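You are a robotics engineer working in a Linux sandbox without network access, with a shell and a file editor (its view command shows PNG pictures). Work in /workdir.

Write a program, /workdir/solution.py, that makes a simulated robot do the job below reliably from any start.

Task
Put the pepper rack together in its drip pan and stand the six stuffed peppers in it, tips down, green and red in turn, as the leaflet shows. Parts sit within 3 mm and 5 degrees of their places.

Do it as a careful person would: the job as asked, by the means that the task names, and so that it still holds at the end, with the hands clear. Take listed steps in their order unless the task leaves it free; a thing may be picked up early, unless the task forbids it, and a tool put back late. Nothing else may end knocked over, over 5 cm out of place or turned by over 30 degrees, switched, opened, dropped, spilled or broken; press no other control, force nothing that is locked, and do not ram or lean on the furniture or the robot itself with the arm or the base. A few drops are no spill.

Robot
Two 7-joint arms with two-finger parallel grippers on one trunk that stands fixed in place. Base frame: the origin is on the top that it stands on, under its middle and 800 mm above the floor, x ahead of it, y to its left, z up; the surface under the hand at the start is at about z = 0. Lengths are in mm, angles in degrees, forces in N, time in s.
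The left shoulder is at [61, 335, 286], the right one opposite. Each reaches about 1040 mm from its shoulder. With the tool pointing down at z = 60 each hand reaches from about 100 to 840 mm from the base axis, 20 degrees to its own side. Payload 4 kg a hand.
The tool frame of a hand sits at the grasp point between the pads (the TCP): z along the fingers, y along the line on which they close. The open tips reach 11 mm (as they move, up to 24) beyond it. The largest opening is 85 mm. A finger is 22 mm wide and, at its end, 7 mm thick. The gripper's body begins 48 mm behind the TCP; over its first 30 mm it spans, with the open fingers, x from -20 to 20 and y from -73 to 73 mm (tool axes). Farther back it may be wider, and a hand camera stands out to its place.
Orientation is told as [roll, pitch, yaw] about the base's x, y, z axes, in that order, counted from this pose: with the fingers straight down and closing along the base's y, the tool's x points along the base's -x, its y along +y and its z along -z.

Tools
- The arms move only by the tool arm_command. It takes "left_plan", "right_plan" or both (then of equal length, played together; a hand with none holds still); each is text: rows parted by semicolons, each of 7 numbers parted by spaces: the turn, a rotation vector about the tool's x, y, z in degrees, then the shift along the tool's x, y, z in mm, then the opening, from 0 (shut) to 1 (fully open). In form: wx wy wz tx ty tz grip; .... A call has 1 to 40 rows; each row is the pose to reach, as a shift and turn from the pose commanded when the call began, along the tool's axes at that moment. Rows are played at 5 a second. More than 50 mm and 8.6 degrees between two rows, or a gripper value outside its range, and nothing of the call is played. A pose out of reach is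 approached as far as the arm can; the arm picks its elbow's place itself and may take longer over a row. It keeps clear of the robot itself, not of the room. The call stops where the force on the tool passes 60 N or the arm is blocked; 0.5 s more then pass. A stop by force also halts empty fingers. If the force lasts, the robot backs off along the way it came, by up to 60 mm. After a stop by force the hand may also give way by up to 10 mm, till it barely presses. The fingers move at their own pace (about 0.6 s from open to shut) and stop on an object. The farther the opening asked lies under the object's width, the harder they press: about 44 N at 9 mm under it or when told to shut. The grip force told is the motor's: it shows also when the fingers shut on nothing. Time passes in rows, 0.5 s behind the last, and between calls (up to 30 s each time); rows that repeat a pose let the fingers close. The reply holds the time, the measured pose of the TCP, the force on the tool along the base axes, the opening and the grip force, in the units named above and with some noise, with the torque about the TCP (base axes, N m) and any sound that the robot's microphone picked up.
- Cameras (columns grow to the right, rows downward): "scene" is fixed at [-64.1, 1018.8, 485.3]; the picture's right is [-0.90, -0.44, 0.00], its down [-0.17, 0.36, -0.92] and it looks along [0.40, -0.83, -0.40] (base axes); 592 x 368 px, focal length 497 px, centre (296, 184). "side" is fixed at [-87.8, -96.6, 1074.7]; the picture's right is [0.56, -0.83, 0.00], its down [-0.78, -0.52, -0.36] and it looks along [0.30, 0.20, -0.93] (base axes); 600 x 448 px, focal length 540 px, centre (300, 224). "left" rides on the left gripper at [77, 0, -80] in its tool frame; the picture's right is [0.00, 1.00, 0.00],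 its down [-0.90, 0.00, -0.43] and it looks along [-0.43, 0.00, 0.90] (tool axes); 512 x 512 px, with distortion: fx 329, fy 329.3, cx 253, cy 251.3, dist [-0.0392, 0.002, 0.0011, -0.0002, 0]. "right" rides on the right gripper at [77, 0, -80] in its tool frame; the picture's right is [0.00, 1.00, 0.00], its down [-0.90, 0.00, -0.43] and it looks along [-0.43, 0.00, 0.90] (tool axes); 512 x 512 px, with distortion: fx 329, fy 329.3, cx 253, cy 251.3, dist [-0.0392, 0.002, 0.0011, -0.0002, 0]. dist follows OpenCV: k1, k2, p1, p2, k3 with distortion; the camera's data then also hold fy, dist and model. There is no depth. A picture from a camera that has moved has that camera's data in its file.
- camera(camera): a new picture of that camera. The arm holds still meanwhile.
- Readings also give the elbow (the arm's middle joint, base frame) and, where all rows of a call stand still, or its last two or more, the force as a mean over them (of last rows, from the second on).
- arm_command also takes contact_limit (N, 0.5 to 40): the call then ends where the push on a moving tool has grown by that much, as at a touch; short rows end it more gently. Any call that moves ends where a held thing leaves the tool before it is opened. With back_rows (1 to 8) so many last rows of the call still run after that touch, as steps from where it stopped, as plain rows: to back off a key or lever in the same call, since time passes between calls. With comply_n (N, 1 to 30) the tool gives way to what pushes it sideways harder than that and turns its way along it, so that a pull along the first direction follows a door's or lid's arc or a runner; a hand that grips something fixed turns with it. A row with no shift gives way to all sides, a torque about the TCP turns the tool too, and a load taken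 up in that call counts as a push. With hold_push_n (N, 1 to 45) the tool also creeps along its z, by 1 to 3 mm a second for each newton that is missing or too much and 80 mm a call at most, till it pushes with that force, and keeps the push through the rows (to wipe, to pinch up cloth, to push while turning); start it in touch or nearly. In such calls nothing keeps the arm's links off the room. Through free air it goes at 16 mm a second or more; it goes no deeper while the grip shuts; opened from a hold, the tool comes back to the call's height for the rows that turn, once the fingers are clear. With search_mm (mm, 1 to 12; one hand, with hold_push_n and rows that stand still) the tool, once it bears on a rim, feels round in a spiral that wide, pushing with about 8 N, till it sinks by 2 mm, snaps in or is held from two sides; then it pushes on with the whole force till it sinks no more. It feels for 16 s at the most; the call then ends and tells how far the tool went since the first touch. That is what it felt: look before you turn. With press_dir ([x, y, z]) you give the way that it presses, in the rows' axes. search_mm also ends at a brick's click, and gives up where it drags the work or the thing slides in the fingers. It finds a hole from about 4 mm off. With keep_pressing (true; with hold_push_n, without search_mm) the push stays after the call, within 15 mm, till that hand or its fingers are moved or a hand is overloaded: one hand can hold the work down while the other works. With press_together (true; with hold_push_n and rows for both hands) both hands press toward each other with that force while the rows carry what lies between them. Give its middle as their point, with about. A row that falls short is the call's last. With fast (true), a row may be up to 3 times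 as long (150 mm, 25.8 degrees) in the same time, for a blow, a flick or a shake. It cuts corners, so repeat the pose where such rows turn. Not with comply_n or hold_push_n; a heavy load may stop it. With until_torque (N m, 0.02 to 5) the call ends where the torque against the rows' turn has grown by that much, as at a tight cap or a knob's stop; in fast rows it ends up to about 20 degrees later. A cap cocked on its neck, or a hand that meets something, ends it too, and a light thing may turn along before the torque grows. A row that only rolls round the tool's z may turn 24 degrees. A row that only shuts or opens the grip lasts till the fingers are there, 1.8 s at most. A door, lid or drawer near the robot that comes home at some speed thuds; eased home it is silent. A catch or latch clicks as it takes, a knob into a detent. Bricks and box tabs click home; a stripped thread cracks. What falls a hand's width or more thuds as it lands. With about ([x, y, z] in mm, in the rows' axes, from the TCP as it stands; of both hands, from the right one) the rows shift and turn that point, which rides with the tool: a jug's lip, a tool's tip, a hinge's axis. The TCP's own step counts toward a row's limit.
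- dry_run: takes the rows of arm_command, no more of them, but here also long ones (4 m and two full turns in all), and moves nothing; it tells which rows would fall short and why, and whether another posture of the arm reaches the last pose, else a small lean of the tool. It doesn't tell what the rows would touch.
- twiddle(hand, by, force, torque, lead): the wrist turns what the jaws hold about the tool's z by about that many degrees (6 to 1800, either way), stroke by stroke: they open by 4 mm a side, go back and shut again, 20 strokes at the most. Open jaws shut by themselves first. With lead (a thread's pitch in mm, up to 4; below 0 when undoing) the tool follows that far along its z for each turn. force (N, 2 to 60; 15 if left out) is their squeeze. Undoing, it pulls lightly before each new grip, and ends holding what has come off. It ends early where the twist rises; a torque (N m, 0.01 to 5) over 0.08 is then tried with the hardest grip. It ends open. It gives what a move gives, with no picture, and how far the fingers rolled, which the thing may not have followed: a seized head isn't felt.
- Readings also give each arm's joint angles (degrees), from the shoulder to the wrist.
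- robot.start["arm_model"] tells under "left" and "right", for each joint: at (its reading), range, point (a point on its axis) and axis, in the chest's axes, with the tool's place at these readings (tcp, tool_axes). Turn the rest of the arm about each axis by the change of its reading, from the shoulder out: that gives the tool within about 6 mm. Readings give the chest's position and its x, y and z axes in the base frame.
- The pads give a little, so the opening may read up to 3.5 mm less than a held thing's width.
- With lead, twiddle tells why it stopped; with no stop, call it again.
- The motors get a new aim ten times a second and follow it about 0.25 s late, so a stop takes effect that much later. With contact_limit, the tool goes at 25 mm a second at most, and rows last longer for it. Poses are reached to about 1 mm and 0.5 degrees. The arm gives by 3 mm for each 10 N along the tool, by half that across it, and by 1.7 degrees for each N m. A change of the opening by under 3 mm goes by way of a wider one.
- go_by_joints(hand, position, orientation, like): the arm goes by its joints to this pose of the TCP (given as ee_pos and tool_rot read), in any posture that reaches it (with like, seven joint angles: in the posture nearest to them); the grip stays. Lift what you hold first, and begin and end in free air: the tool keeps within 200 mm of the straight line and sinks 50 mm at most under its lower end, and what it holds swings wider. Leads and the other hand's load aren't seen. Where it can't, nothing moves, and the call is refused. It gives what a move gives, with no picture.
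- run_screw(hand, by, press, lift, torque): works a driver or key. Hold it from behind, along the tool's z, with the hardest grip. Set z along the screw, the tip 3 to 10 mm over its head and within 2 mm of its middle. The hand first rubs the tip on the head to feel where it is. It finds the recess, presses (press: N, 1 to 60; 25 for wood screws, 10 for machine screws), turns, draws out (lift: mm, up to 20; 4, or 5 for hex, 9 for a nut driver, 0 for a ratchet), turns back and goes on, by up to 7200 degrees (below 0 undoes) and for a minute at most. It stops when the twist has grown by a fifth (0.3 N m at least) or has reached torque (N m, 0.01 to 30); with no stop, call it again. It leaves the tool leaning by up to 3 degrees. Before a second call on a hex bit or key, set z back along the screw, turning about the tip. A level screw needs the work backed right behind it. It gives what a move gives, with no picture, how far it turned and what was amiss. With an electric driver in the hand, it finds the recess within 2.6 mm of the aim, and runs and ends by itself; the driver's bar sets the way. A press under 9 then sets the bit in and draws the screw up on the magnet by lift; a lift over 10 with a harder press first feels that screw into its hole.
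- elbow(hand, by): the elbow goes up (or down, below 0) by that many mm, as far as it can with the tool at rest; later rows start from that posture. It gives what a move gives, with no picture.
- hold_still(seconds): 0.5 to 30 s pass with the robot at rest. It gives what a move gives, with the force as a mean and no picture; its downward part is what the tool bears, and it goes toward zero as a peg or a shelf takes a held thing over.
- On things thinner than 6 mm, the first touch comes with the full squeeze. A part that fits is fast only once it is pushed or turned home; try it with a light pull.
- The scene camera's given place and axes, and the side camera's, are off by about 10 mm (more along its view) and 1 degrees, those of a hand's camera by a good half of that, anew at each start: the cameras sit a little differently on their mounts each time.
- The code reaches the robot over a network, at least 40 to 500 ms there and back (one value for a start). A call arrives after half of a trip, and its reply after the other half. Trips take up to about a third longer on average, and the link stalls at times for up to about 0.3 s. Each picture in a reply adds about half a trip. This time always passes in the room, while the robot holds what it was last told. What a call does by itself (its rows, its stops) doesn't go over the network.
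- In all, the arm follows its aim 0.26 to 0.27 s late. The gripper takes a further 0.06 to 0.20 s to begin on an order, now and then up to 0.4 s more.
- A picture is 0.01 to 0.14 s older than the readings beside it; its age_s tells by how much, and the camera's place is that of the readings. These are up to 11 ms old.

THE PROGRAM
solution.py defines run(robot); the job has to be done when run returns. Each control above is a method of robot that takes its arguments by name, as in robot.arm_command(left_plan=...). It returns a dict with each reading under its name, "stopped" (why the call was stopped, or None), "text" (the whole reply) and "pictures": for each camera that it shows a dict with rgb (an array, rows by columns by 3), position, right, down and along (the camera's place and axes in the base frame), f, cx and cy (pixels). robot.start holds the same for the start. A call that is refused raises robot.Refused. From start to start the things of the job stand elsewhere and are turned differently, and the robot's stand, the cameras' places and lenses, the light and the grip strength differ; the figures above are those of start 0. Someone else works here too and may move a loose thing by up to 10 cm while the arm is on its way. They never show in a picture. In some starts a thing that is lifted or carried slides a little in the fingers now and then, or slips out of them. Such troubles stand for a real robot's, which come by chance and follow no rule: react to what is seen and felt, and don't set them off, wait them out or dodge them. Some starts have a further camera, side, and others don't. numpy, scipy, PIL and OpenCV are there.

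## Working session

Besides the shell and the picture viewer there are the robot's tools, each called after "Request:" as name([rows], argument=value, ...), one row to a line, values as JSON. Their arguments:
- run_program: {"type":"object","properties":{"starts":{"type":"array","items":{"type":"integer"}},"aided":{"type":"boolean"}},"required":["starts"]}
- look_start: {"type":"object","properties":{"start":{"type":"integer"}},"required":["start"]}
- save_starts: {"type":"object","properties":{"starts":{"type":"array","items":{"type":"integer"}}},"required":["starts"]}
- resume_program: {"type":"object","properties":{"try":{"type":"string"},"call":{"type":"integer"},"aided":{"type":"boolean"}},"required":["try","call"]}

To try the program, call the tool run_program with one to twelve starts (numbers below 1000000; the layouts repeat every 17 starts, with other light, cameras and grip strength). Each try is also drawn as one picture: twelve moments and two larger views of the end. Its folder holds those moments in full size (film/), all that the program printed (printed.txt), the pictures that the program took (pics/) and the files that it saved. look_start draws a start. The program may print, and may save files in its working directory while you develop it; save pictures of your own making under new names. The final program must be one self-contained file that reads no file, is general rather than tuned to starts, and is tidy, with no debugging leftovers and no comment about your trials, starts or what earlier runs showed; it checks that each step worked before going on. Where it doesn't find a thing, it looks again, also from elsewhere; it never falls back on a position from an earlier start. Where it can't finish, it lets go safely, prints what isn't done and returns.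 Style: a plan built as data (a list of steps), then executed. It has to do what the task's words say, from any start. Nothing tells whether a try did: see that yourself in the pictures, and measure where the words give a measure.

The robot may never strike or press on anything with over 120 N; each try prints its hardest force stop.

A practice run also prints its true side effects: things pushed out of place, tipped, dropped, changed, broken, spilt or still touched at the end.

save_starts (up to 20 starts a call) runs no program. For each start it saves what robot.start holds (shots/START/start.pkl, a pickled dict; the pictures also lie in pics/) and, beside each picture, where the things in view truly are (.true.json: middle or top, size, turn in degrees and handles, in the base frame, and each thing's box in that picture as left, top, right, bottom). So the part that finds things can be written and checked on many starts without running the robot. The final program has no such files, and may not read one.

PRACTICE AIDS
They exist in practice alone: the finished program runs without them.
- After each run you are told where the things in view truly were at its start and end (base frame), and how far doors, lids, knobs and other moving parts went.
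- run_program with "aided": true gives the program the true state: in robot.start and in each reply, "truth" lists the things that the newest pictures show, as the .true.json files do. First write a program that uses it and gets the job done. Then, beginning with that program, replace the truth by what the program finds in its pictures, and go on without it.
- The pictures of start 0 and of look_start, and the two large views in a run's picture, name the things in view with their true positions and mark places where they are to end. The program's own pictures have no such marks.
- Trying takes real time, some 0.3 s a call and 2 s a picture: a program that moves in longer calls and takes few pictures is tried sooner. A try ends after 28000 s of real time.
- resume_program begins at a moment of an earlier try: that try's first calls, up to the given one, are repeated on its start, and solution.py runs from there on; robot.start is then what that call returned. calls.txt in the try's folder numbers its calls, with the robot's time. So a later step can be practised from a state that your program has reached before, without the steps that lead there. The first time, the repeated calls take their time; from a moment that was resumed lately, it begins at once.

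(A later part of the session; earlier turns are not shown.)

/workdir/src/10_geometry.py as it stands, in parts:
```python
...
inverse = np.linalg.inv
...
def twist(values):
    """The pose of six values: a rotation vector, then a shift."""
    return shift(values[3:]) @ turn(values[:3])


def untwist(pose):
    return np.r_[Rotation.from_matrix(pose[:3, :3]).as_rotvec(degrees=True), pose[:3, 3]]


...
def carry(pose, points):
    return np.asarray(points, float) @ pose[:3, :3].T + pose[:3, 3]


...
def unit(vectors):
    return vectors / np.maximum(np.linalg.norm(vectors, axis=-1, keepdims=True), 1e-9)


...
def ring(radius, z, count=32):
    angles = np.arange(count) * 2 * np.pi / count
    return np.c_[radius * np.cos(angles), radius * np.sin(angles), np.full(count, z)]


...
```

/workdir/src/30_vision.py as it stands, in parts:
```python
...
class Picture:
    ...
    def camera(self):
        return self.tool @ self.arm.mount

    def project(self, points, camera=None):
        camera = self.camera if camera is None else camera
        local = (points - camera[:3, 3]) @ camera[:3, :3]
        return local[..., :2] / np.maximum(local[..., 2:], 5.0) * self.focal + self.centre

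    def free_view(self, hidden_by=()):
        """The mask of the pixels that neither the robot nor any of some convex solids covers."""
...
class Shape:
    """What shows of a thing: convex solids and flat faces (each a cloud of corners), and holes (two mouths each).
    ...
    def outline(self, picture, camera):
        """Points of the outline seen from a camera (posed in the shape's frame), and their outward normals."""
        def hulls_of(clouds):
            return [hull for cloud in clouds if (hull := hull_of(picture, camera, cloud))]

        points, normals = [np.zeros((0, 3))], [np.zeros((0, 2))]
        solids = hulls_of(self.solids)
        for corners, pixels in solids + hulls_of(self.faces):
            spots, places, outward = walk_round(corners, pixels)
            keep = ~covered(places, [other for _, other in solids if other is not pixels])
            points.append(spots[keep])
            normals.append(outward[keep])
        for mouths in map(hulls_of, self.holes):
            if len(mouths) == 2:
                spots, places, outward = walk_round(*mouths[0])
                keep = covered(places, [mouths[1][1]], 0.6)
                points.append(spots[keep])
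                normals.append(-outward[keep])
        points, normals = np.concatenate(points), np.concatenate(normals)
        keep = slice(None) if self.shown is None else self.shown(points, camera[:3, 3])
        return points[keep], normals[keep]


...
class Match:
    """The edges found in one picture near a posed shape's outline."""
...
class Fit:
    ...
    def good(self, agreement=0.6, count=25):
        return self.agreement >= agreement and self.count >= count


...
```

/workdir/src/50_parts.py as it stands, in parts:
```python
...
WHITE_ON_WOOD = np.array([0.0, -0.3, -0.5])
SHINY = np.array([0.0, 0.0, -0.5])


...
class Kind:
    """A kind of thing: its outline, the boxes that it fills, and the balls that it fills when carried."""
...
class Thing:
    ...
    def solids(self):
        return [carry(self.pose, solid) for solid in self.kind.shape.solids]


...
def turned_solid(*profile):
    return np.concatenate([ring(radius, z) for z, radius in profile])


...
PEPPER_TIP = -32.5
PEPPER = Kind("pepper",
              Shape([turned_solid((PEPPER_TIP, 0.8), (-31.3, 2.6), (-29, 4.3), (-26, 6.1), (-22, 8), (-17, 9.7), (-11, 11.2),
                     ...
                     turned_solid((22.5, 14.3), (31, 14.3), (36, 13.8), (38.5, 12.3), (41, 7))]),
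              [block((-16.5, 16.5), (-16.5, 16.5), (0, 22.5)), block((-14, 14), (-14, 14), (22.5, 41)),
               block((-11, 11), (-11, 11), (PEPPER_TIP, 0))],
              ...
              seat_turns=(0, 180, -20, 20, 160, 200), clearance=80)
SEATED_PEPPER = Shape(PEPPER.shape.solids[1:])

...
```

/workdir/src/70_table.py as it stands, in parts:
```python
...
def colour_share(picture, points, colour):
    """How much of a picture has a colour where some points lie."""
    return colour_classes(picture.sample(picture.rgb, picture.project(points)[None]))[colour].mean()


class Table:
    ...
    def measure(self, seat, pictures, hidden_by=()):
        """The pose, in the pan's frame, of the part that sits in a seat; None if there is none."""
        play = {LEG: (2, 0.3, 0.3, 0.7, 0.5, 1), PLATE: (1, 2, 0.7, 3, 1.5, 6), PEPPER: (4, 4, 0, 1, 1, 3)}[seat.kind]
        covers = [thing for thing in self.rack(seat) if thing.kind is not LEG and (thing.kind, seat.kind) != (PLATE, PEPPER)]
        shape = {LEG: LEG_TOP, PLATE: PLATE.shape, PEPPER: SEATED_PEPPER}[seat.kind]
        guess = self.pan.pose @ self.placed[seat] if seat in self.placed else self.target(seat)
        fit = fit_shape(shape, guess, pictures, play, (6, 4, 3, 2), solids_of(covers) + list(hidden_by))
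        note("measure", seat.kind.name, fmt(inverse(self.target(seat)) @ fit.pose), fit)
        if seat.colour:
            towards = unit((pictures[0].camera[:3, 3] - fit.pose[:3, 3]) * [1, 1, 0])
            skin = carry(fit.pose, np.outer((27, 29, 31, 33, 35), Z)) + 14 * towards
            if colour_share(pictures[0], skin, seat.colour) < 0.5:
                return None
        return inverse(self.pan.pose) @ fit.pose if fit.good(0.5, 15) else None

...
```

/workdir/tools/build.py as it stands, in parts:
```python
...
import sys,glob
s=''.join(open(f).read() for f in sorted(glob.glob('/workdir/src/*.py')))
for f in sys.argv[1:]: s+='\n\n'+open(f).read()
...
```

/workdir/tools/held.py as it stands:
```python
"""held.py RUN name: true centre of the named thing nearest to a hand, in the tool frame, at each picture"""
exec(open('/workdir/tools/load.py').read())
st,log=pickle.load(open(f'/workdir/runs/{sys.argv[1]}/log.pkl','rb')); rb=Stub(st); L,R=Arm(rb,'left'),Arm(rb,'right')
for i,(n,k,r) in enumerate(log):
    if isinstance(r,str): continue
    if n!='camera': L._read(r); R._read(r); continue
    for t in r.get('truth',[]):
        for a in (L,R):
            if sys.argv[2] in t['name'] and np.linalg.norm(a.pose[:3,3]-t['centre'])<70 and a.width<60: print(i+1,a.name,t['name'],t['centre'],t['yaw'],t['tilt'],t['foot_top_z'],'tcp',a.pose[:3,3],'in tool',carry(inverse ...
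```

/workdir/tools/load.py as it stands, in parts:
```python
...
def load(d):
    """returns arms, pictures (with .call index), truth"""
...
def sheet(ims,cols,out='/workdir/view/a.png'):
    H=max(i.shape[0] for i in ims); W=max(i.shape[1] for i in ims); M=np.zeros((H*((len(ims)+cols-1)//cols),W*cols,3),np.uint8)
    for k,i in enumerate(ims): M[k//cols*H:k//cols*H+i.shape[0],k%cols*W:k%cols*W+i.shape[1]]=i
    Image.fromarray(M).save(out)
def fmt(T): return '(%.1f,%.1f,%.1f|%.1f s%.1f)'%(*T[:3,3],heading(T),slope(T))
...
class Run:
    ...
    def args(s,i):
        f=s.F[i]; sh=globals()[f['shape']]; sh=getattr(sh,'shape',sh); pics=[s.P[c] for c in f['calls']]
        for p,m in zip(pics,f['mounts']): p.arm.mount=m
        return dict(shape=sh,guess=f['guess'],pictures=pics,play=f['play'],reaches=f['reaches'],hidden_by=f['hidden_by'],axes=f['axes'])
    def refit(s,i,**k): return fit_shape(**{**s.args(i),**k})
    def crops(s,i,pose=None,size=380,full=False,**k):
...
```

View /workdir/view/a.png

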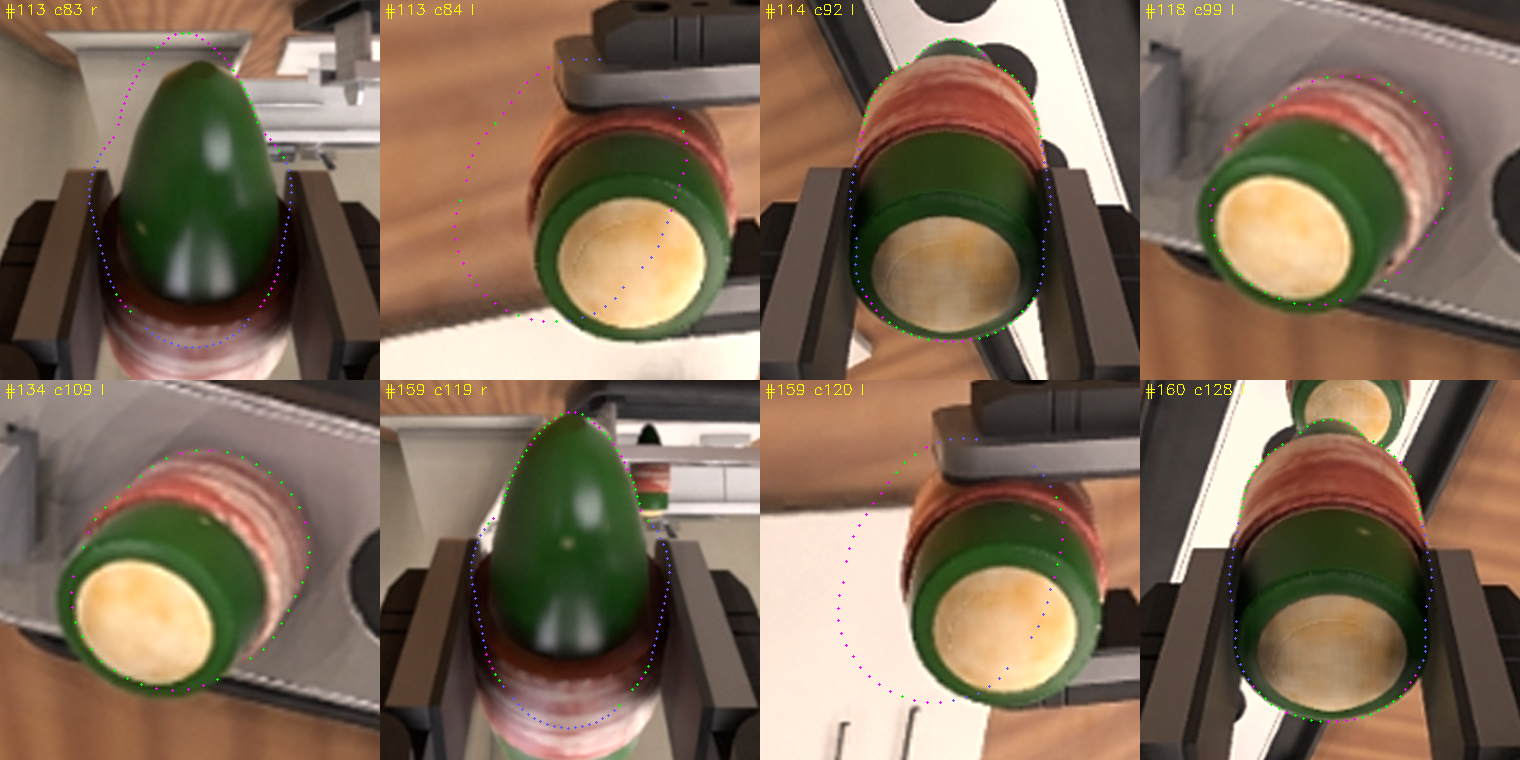

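```bash
cd /workdir; python3 tools/held.py 011_start3 pepper | grep -v board | cut -c1-200; cat > tools/t.py <<'E'
exec(open('tools/load.py').read())
r=Run('011_start3')
for i,f in enumerate(r.F):
    if f['shape'] in('PEPPER',) and (i>=94 and i<98 or 140<=i<143 or i in (114,160)): print(i,f['calls'],fmt(f['guess']),fmt(f['pose']),f['agreement'])
ims=r.crops(95,pose=r.F[95]['guess'],size=500)+r.crops(114,pose=r.F[114]['guess'],size=500)+r.crops(141,pose=r.F[141]['guess'],size=500)+r.crops(160,pose=r.F[160]['guess'],size=500)
sheet(ims,3)
E
python3 tools/t.py
```

```text
83 right green stuffed pepper [521.0, -248.0, 115.0] -170.0 42 [75.0, 155.0] tcp [ 521.1 -257.5  122.5] in tool [ 1.31  0.07 12.03]
84 right green stuffed pepper [521.0, -248.0, 115.0] -170.0 42 [75.0, 155.0] tcp [ 521.1 -257.5  122.5] in tool [ 1.31  0.07 12.03]
92 left green stuffed pepper [379.0, 50.0, 147.0] 163.0 1 [110.0, 184.0] tcp [378.9  49.7 189.7] in tool [ 0.23  0.44 42.7 ]
119 right green stuffed pepper [451.0, -318.0, 113.0] -171.0 42 [73.0, 153.0] tcp [ 450.9 -326.6  122.3] in tool [ 3.27 -0.18 12.24]
120 right green stuffed pepper [451.0, -318.0, 113.0] -171.0 42 [73.0, 153.0] tcp [ 450.9 -326.6  122.3] in tool [ 3.27 -0.18 12.24]
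128 left green stuffed pepper [379.0, 53.0, 147.0] -158.0 2 [110.0, 184.0] tcp [377.9  51.  189.7] in tool [ 1.2  -0.74 42.74]
94 [75] (359.7,-288.1,24.0|-102.6 s89.6) (358.7,-287.9,23.1|-102.6 s89.8) 0.8021978021978022
95 [83, 84] (521.1,-250.5,110.0|-179.9 s42.1) (520.9,-250.6,111.1|-179.8 s41.3) 0.7209302325581395
96 [83, 84] (521.1,-246.7,113.8|-179.9 s32.1) (521.0,-250.8,111.5|-179.5 s42.8) 0.6341463414634146
97 [83, 84] (521.1,-241.7,110.6|-179.9 s32.1) (520.9,-250.6,111.1|-179.7 s41.3) 0.7441860465116279
114 [92] (379.0,50.6,142.6|149.8 s1.1) (377.5,51.2,140.1|149.7 s1.5) 0.8
140 [111] (343.3,-361.4,24.4|-102.0 s89.9) (342.4,-361.0,23.5|-102.7 s90.3) 0.7528089887640449
141 [119, 120] (450.8,-319.7,109.8|-179.6 s42.3) (450.6,-321.6,109.2|-179.2 s43.0) 0.6829268292682927
142 [119, 120] (450.8,-315.9,113.5|-179.6 s32.3) (450.6,-321.4,109.2|-179.2 s42.6) 0.7317073170731707
160 [128] (377.9,52.2,142.7|-170.3 s1.4) (376.9,52.7,140.7|-170.3 s2.2) 0.8392857142857143
```

View /workdir/view/a.png

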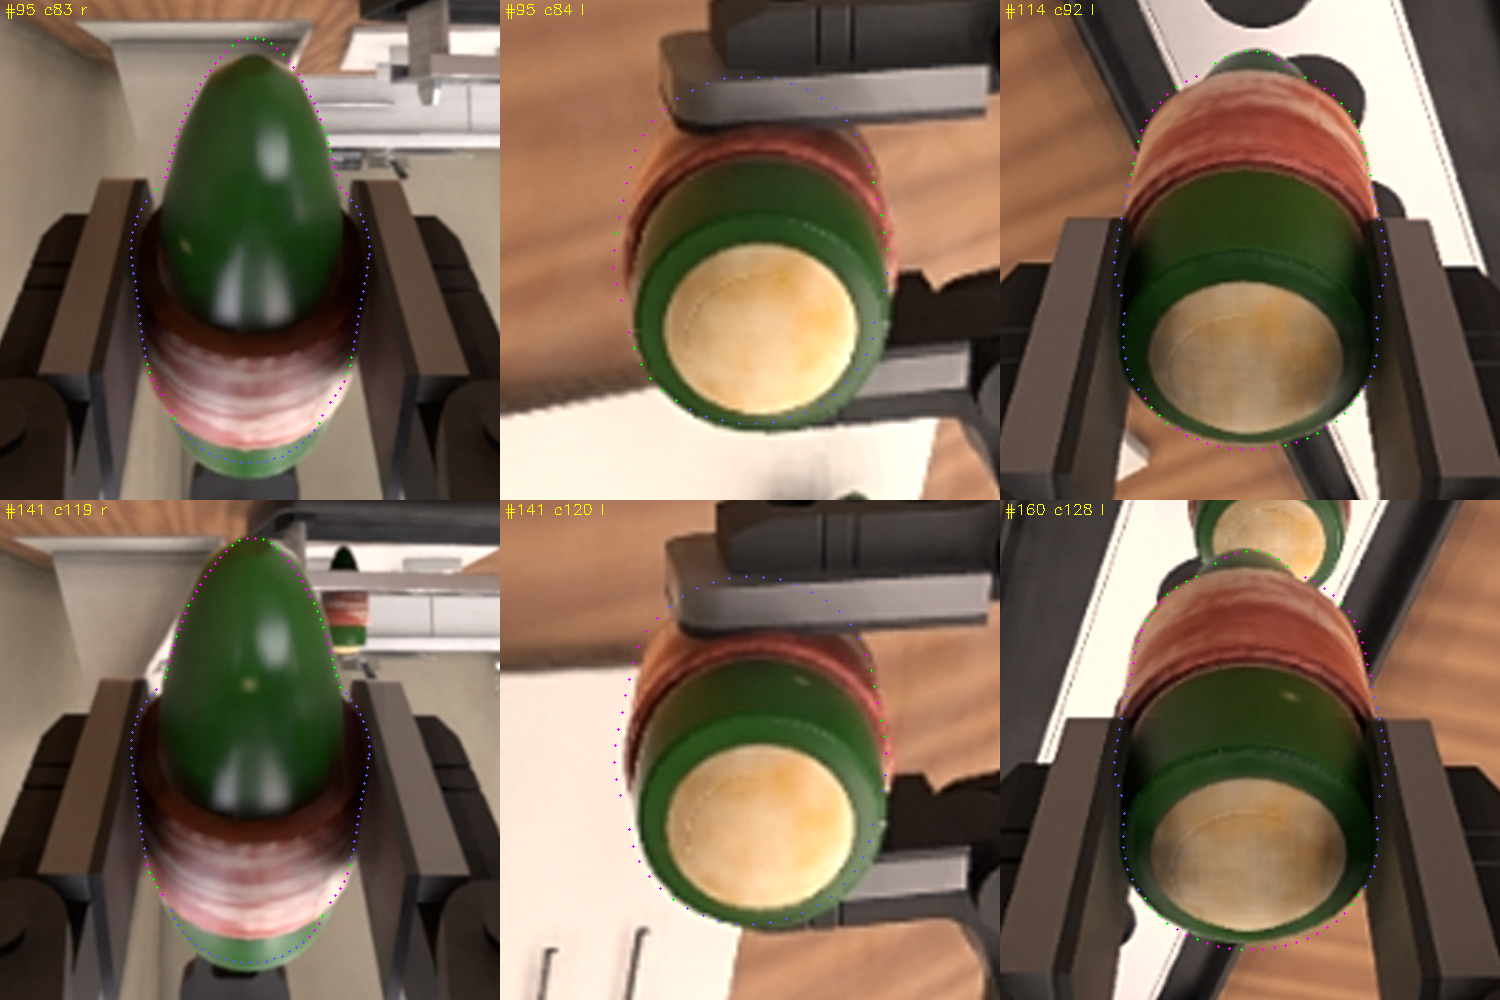

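```bash
cd /workdir; cat > tools/t.py <<'E'
exec(open('tools/load.py').read())
from scipy.optimize import least_squares
r=Run('011_start3')
st,log=pickle.load(open('runs/011_start3/log.pkl','rb'))
def truth(call,pose):
    ts=[t for t in log[call-1][2]['truth'] if 'stuffed' in t['name']]
    return min(ts,key=lambda t:np.linalg.norm(np.array(t['centre'])-pose[:3,3]))
names='tip r31 r29 r26 r22 r17 r11 r0 band b0 b1 body shoulder top rtop disc hdisc centre'.split()
p0=np.array([-32.5,2.6,4.3,6.1,8,9.7,11.2,12.5,16.2,0,22.5,14.2,37.5,40,12,10.3,40.3,4.2])
def shape(p):
    tip,a,b,c,d,e,f,g,band,b0,b1,body,sh,top,rtop,disc,hd,_=p
    return Shape([turned_solid((tip,.8),(-31,a),(-29,b),(-26,c),(-22,d),(-17,e),(-11,f),(0,g)),turned_solid((b0,band),(b1,band)),turned_solid((22.5,body),(sh,body),(top,rtop))],[ring(disc,hd)])
items=[]
for i in (94,95,114,118,134,140,141,160):
    a=r.args(i); pose=a['guess'] if i in(114,160,118,134) else r.F[i]['pose']
    t=truth(r.F[i]['calls'][0],pose); print(i,t['centre'],t['size'] if 'size' in t else t,t['foot_top_z'],fmt(pose))
    items.append(dict(pics=a['pictures'],pose=pose,hid=a['hidden_by'],c=np.array(t['centre'],float),i=i))
def outl(sh,pic,pose):
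    cam=inverse(pose)@pic.camera; pts,n=sh.outline(pic,cam); return pic.project(pts,cam),n
x=np.r_[p0,np.zeros(6*len(items))]
for reach in (3,2.5,2,2):
    sh=shape(x[:len(p0)]); ms=[]
    for k,it in enumerate(items):
        pose=it['pose']@twist(x[len(p0)+6*k:][:6])
        for pic in it['pics']:
            s=sh if (inverse(pose)@pic.camera)[2,3]>60 else Shape(sh.solids)
            ms.append((k,pic,Match(pic,s,pose,reach,pic.free_view(it['hid'])),s is sh))
    def res(x):
        sh=shape(x[:len(p0)]); out=[(x[:len(p0)]-p0)/1.0]
        poses=[it['pose']@twist(x[len(p0)+6*k:][:6]) for k,it in enumerate(items)]
        for k,pic,m,d in ms:
            px,n=outl(sh if d else Shape(sh.solids),pic,poses[k]); D=m.edges[:,None]-px[None]
            j=(np.linalg.norm(D,axis=2)+3*(1-m.normals@n.T)).argmin(1); out.append((D[np.arange(len(j)),j]*n[j]).sum(1)*m.weights/.6)
        for k,it in enumerate(items):
            out.append((carry(poses[k],x[len(p0)-1]*Z)-it['c'])/.4); out.append(x[len(p0)+6*k:][:3]/[2,2,.1])
        return np.concatenate(out)
    x=least_squares(res,x,loss='soft_l1',diff_step=None,jac='2-point',x_scale=1,max_nfev=8).x
    print(dict(zip(names,x.round(1).tolist())))
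sh=shape(x[:len(p0)]); ims=[]
for k,it in enumerate(items):
    pose=it['pose']@twist(x[len(p0)+6*k:][:6]); print(it['i'],x[len(p0)+6*k:][:6],carry(pose,x[len(p0)-1]*Z)-it['c'])
    ims+=r.crops(it['i'],pose=pose,shape=sh)
sheet(ims,4)
E
time python3 tools/t.py
```

```text
94 [355.0, -287.0, 24.0] [33.0, 33.0, 73.0] [5.0, 44.0] (358.7,-287.9,23.1|-102.6 s89.8)
95 [521.0, -248.0, 115.0] [33.0, 33.0, 73.0] [75.0, 155.0] (520.9,-250.6,111.1|-179.8 s41.3)
114 [379.0, 50.0, 147.0] [33.0, 33.0, 73.0] [110.0, 184.0] (379.0,50.6,142.6|149.8 s1.1)
118 [378.0, 50.0, 66.0] [33.0, 33.0, 73.0] [30.0, 103.0] (377.6,51.1,62.2|169.9 s1.4)
134 [378.0, 50.0, 66.0] [33.0, 33.0, 73.0] [30.0, 103.0] (378.1,50.9,61.8|169.9 s1.4)
140 [338.0, -360.0, 24.0] [33.0, 33.0, 73.0] [5.0, 44.0] (342.4,-361.0,23.5|-102.7 s90.3)
141 [451.0, -318.0, 113.0] [33.0, 33.0, 73.0] [73.0, 153.0] (450.6,-321.6,109.2|-179.2 s43.0)
160 [379.0, 53.0, 147.0] [33.0, 33.0, 73.0] [110.0, 184.0] (377.9,52.2,142.7|-170.3 s1.4)
{'tip': -32.3, 'r31': 2.3, 'r29': 4.5, 'r26': 6.3, 'r22': 8.0, 'r17': 9.7, 'r11': 10.9, 'r0': 11.6, 'band': 16.1, 'b0': 1.2, 'b1': 23.6, 'body': 14.0, 'shoulder': 36.3, 'top': 39.0, 'rtop': 12.1, 'disc': 10.3, 'hdisc': 40.3, 'centre': 4.6}
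{'tip': -32.2, 'r31': 2.5, 'r29': 4.6, 'r26': 6.4, 'r22': 8.1, 'r17': 9.7, 'r11': 10.9, 'r0': 11.6, 'band': 16.2, 'b0': 1.5, 'b1': 23.7, 'body': 14.0, 'shoulder': 36.3, 'top': 40.8, 'rtop': 10.3, 'disc': 10.3, 'hdisc': 40.3, 'centre': 4.4}
{'tip': -32.5, 'r31': 2.7, 'r29': 4.8, 'r26': 6.5, 'r22': 8.1, 'r17': 9.7, 'r11': 11.0, 'r0': 11.6, 'band': 16.2, 'b0': 1.4, 'b1': 23.4, 'body': 14.0, 'shoulder': 36.2, 'top': 40.3, 'rtop': 10.4, 'disc': 10.3, 'hdisc': 40.3, 'centre': 4.2}
{'tip': -32.9, 'r31': 3.0, 'r29': 5.0, 'r26': 6.6, 'r22': 8.2, 'r17': 9.8, 'r11': 11.1, 'r0': 11.5, 'band': 16.2, 'b0': 1.2, 'b1': 23.2, 'body': 13.9, 'shoulder': 35.8, 'top': 40.2, 'rtop': 10.0, 'disc': 10.3, 'hdisc': 40.3, 'centre': 3.9}
94 [ 0.54  0.02 -0.   -0.03  0.41  0.17] [-0.34  0.06 -0.53]
95 [ 2.3   0.06  0.   -0.01  0.89  0.06] [-0.1  -0.52 -0.41]
114 [ 0.83 -0.25 -0.   -0.51  0.31  1.08] [0.34 0.   0.65]
118 [ 1.17  0.34 -0.   -1.15  0.89 -0.21] [ 0.6   0.04 -0.1 ]
134 [ 1.38  0.89  0.   -0.99  0.91  0.3 ] [ 0.88 -0.2  -0.02]
140 [-0.58 -0.03 -0.   -0.04 -0.51  0.56] [ 0.01 -0.   -0.99]
141 [ 0.08 -0.04  0.   -0.09 -0.03  0.79] [-0.33 -0.36 -0.33]
160 [-0.73 -1.    0.   -0.93 -0.64  1.21] [-0.17 -0.21  0.82]
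real	0m30.612s
user	0m26.676s
sys	0m0.292s
```

View /workdir/view/a.png

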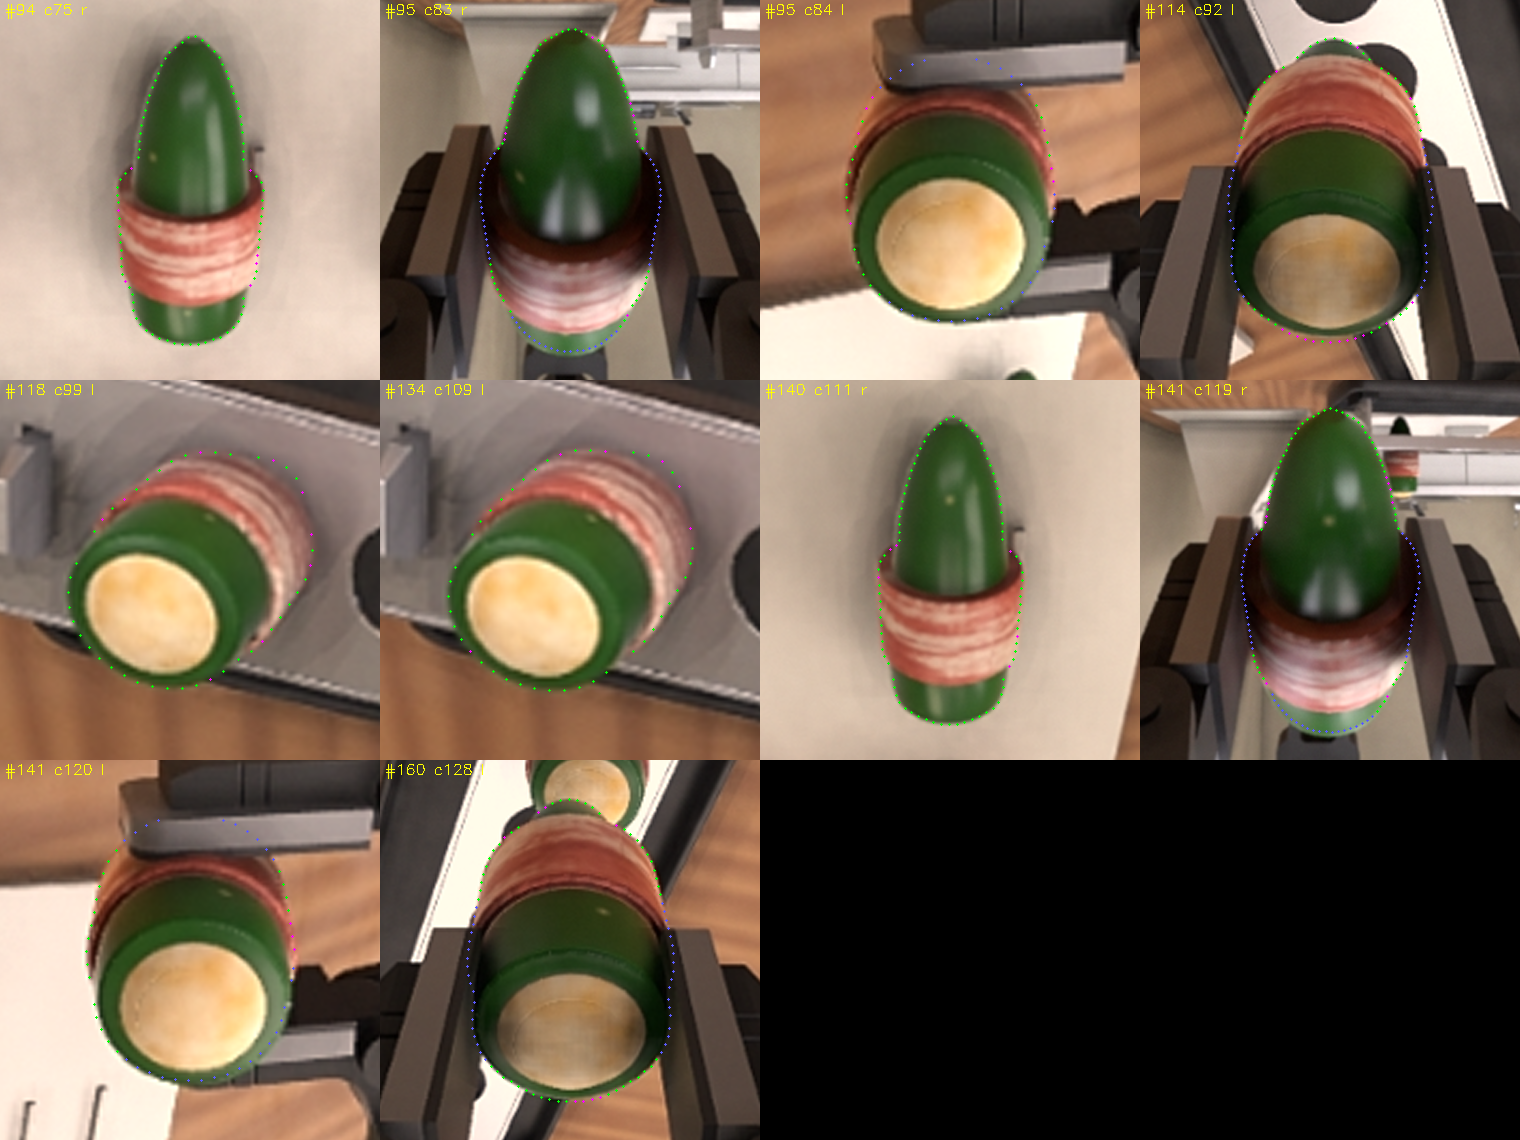

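```bash
cd /workdir; python3 - <<'E'
s=open('tools/t.py').read()
s=s.replace(",[ring(disc,hd)])",",holes=[[ring(disc,hd)]*2])")
s=s.replace("p0=np.array([-32.5,2.6,4.3,6.1,8,9.7,11.2,12.5,16.2,0,22.5,14.2,37.5,40,12,10.3,40.3,4.2])","p0=np.array([-32.5,2.7,4.8,6.5,8.1,9.7,11.0,11.7,16.1,1,23,14,36.2,39.5,11.5,10.3,40.3,4.2])")
open('tools/t.py','w').write(s)
E
time python3 tools/t.py | tail -10
```

```text
{'tip': -32.6, 'r31': 2.9, 'r29': 5.0, 'r26': 6.5, 'r22': 8.2, 'r17': 9.8, 'r11': 11.1, 'r0': 11.5, 'band': 16.2, 'b0': 1.0, 'b1': 23.2, 'body': 14.0, 'shoulder': 34.8, 'top': 35.7, 'rtop': 13.4, 'disc': 10.4, 'hdisc': 38.6, 'centre': 4.1}
{'tip': -32.6, 'r31': 2.8, 'r29': 4.9, 'r26': 6.5, 'r22': 8.2, 'r17': 9.7, 'r11': 11.1, 'r0': 11.4, 'band': 16.2, 'b0': 1.3, 'b1': 23.1, 'body': 14.0, 'shoulder': 35.0, 'top': 36.1, 'rtop': 13.3, 'disc': 10.4, 'hdisc': 38.8, 'centre': 4.2}
94 [-0.84 -0.03 -0.   -0.03  0.35  0.22] [-0.65  0.13 -0.49]
95 [ 2.31 -0.27  0.01 -0.12  0.85 -0.12] [ 0.04 -0.42 -0.38]
114 [ 1.08  0.07  0.   -0.68  0.31  1.31] [ 0.48 -0.07  1.14]
118 [ 0.59  0.65 -0.   -1.24  1.07 -1.03] [ 0.63 -0.17 -0.66]
134 [ 0.66  0.59  0.   -0.63  1.13 -0.26] [ 0.5  -0.4  -0.33]
140 [-1.92 -0.04 -0.   -0.03 -0.44  0.54] [-0.22  0.04 -0.82]
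141 [-0.55 -0.12  0.   -0.03 -0.18  0.65] [-0.39 -0.2  -0.32]
160 [ 0.06 -1.34  0.   -1.44 -0.57  2.32] [ 0.36 -0.16  2.19]
real	0m31.018s
user	0m30.550s
sys	0m0.284s
```

View /workdir/view/a.png

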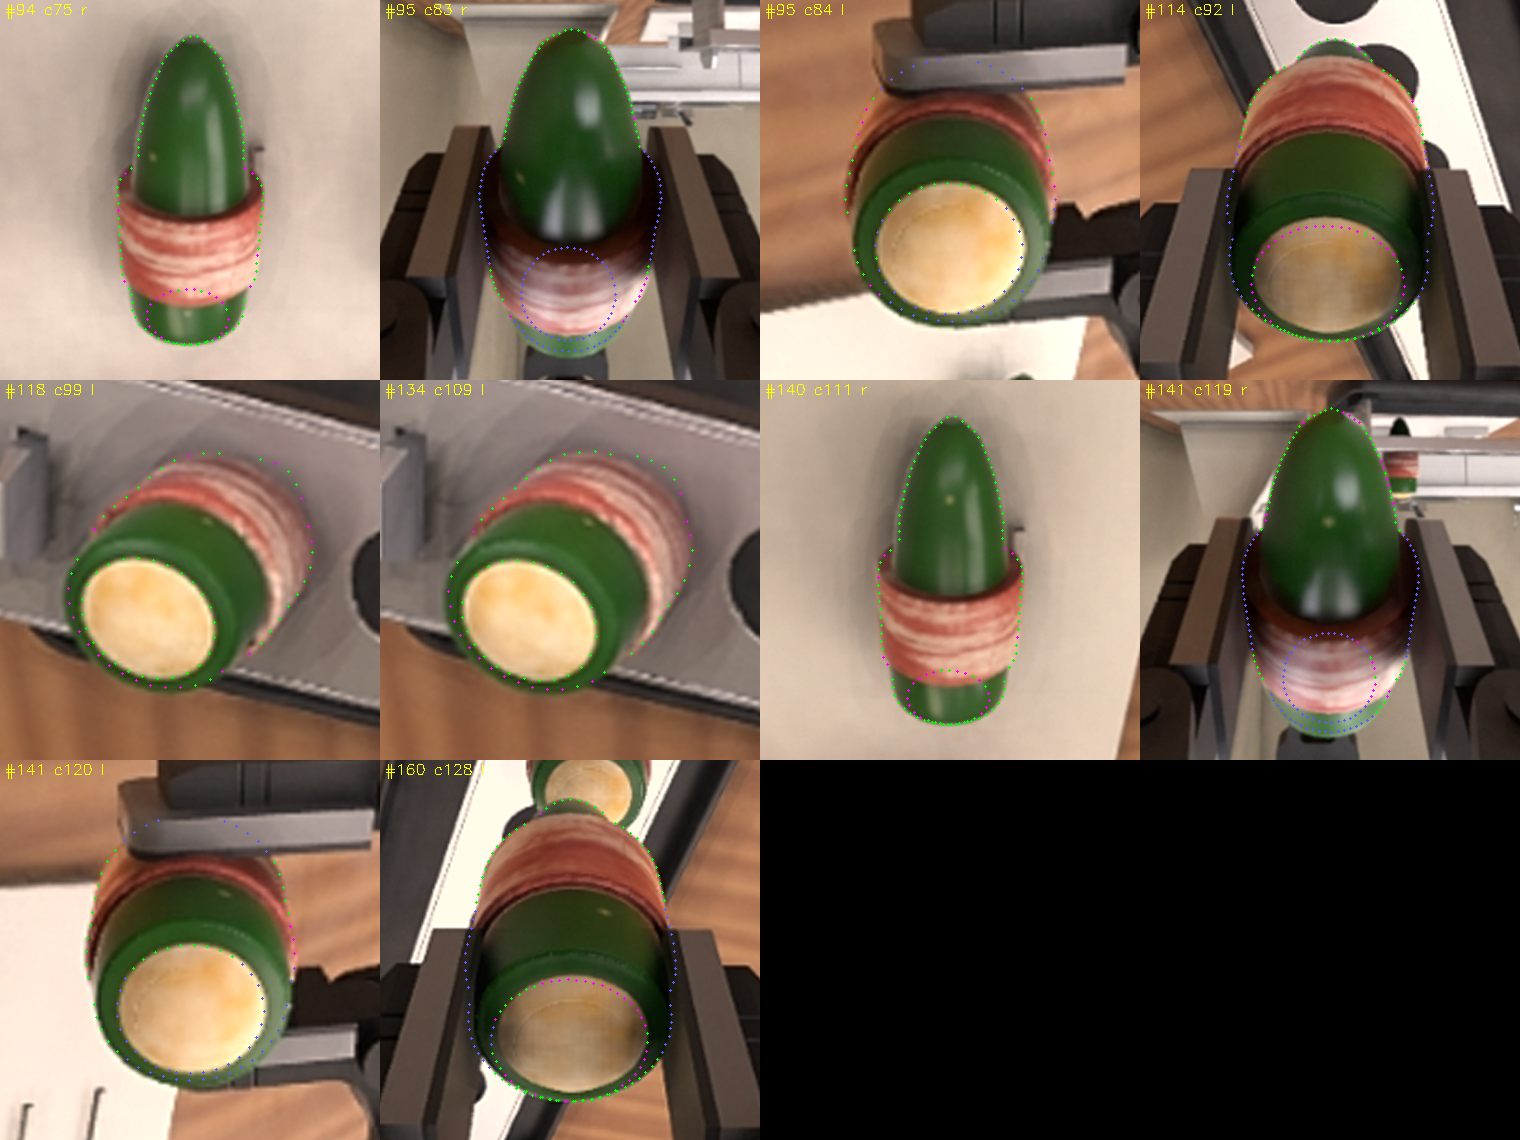

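```bash
cd /workdir; python3 - <<'E'
s=open('tools/t.py').read()
s=s.replace("14,36.2,39.5,11.5,10.3,40.3,4.2])","14,35,37.3,12.3,10.3,37.5,4.2])").replace("(3,2.5,2,2)","(4,3,2,2)")
open('tools/t.py','w').write(s)
E
time python3 tools/t.py | tail -10
```

```text
{'tip': -32.8, 'r31': 3.0, 'r29': 5.2, 'r26': 6.6, 'r22': 8.3, 'r17': 9.8, 'r11': 11.1, 'r0': 11.5, 'band': 16.2, 'b0': 1.1, 'b1': 23.0, 'body': 14.3, 'shoulder': 33.3, 'top': 36.2, 'rtop': 13.7, 'disc': 10.3, 'hdisc': 37.7, 'centre': 3.9}
{'tip': -32.7, 'r31': 2.9, 'r29': 5.0, 'r26': 6.5, 'r22': 8.2, 'r17': 9.8, 'r11': 11.1, 'r0': 11.5, 'band': 16.3, 'b0': 1.4, 'b1': 22.8, 'body': 14.2, 'shoulder': 32.8, 'top': 36.3, 'rtop': 13.7, 'disc': 10.3, 'hdisc': 37.8, 'centre': 3.9}
94 [-0.03 -0.02 -0.   -0.03 -0.02  0.29] [-0.45  0.08 -0.92]
95 [ 2.2  -0.07  0.01 -0.07  0.8   0.05] [-0.03 -0.46 -0.48]
114 [ 1.2  -0.33  0.   -0.34  0.32  0.5 ] [0.21 0.1  0.06]
118 [ 0.74  0.68  0.   -1.26  1.13  0.04] [ 0.63 -0.25  0.13]
134 [ 0.98  0.53  0.   -0.7   1.1   0.51] [ 0.58 -0.37  0.17]
140 [-1.1  -0.03 -0.   -0.03 -0.85  0.64] [-0.05 -0.   -1.29]
141 [-0.57 -0.03  0.   -0.01 -0.2   0.78] [-0.41 -0.28 -0.44]
160 [-0.72 -0.65  0.   -0.63 -0.65  0.57] [-0.49 -0.24  0.17]
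real	0m26.799s
user	0m29.067s
sys	0m0.205s
```

View /workdir/view/a.png

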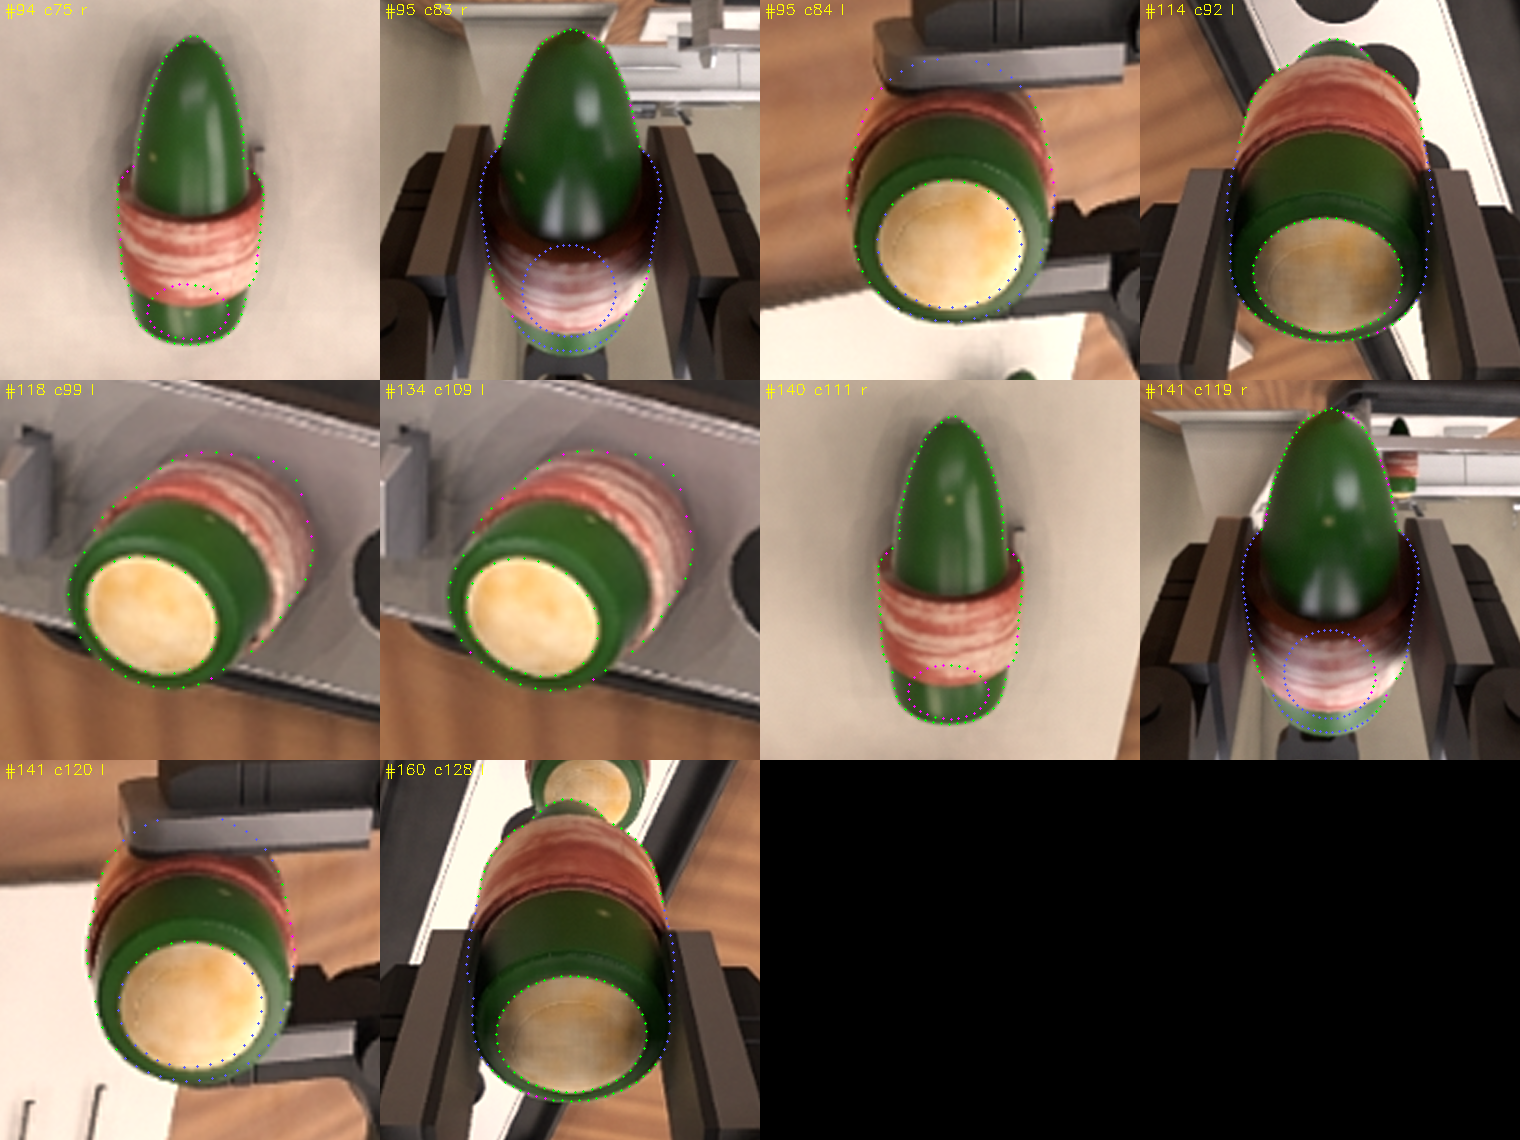

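```bash
cd /workdir; cat > tools/ed.py <<'E'
import glob
def sub(old,new):
    hits=[f for f in sorted(glob.glob('/workdir/src/*.py')) if old in open(f).read()]
    assert len(hits)==1,(hits,old[:60]); s=open(hits[0]).read(); assert s.count(old)==1,old[:60]
    open(hits[0],'w').write(s.replace(old,new))
def block(start,end,new):
    "replace from start up to (not including) end"
    hits=[f for f in sorted(glob.glob('/workdir/src/*.py')) if start in open(f).read()]
    assert len(hits)==1,(hits,start[:60]); s=open(hits[0]).read(); assert s.count(start)==1,start[:60]
    a=s.index(start); b=s.index(end,a+1) if end else len(s); open(hits[0],'w').write(s[:a]+new+s[b:])
E
python3 - <<'E'
exec(open('tools/ed.py').read())
block('PEPPER = Kind("pepper",','              [block((-16.5','''STUFFING = ring(10.3, 37.8)
PEPPER = Kind("pepper",
              Shape([turned_solid((PEPPER_TIP, 0.8), (-31, 2.9), (-29, 5), (-26, 6.5), (-22, 8.2), (-17, 9.8), (-11, 11.1),
                                  (1, 11.8)),
                     turned_solid((1, 16.2), (23, 16.2)),
                     turned_solid((23, 14.2), (33, 14.2), (36.3, 13.6), (37.8, 11), (40.5, 3))],
                    holes=[[STUFFING, STUFFING]]),
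''')
sub('SEATED_PEPPER = Shape(PEPPER.shape.solids[1:])','PEPPER_TOP = Shape([], [STUFFING], contrast=CREAM_ON_SKIN)')
sub('SHINY = np.array([0.0, 0.0, -0.5])','SHINY = np.array([0.0, 0.0, -0.5])\nCREAM_ON_SKIN = np.array([0.0, -0.2, -0.1])')
sub('PEPPER: SEATED_PEPPER}','PEPPER: PEPPER_TOP}')
sub('''        for mouths in map(hulls_of, self.holes):
''','''        for mouths in (hulls_of(hole) for hole in self.holes if unit(camera[:3, 3] - hole[0][0])[2] > 0.25):
''')
sub('''            skin = carry(fit.pose, np.outer((27, 29, 31, 33, 35), Z)) + 14 * towards
''','''            skin = np.r_[carry(fit.pose, np.outer((29, 31, 33, 35), Z)) + 14 * towards, carry(fit.pose, ring(12.3, 37, 8))]
''')
sub('''        return inverse(self.pan.pose) @ fit.pose if fit.good(0.5, 15) else None''','''        return inverse(self.pan.pose) @ fit.pose if fit.good(0.6, 12) else None''')
E
cat > tools/t.py <<'E'
exec(open('tools/load.py').read())
SEATED_PEPPER=PEPPER_TOP
r=Run('011_start3')
for i in (94,95,114,140,141,160,88,89,90,118,119,120,134,135):
    a=r.args(i); f=r.refit(i); print(i,untwist(inverse(a['guess'])@f.pose),'%.2f/%d'%(f.agreement,f.count), carry(f.pose,4*Z), colour_share(a['pictures'][0],carry(f.pose, ring(12.3, 37, 8)),'green'))
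E
python3 tools/t.py
```

```text
94 [ 0.19 -0.02  0.   -0.02 -0.55  1.09] 0.98/91 [ 354.68 -286.93   23.51] 0.625
95 [1.14 0.1  0.1  0.07 1.47 0.89] 0.92/95 [ 521.   -248.27  114.54] 0.375
114 [ 1.11 -0.5   0.07 -0.49  0.27  0.8 ] 0.97/102 [379.37  50.05 147.44] 0.875
140 [ 0.1  -0.64 -0.   -0.26 -0.66  1.12] 0.96/90 [ 338.37 -360.08   23.72] 0.625
141 [ 0.09  0.58 -0.11  0.09  0.87 -0.66] 0.97/92 [ 450.69 -318.05  112.81] 0.375
160 [-0.66 -0.84 -0.02 -0.76 -0.61  0.88] 0.99/103 [378.65  52.75 147.55] 1.0
88 [-2.24 -3.99  0.   -0.3   0.37 -1.38] 0.16/25 [378.67  49.88  64.94] 0.0
89 [ 1.86 -2.83  0.   -0.22 -0.1   0.34] 0.12/25 [343.21  57.04  66.69] 0.0
90 [ 0.12  1.   -0.    0.12  0.01 -0.16] 0.08/24 [307.15  63.34  66.18] 0.0
118 [-1.02 -0.61  0.   -0.24  0.24  0.49] 1.00/26 [377.86  50.66  66.67] 1.0
119 [ 0.48 -1.2   0.   -0.14 -0.01  0.07] 0.08/25 [342.65  56.97  66.18] 0.0
120 [ 0.28 -0.96  0.   -0.18 -0.03  0.19] 0.12/24 [307.24  63.36  66.34] 0.0
134 [-0.74 -0.24  0.   -0.14  0.15  0.73] 1.00/26 [378.23  50.53  66.49] 1.0
135 [ 2.68 -1.43  0.   -0.13 -0.2   0.85] 0.16/25 [342.96  57.43  66.65] 0.0
```

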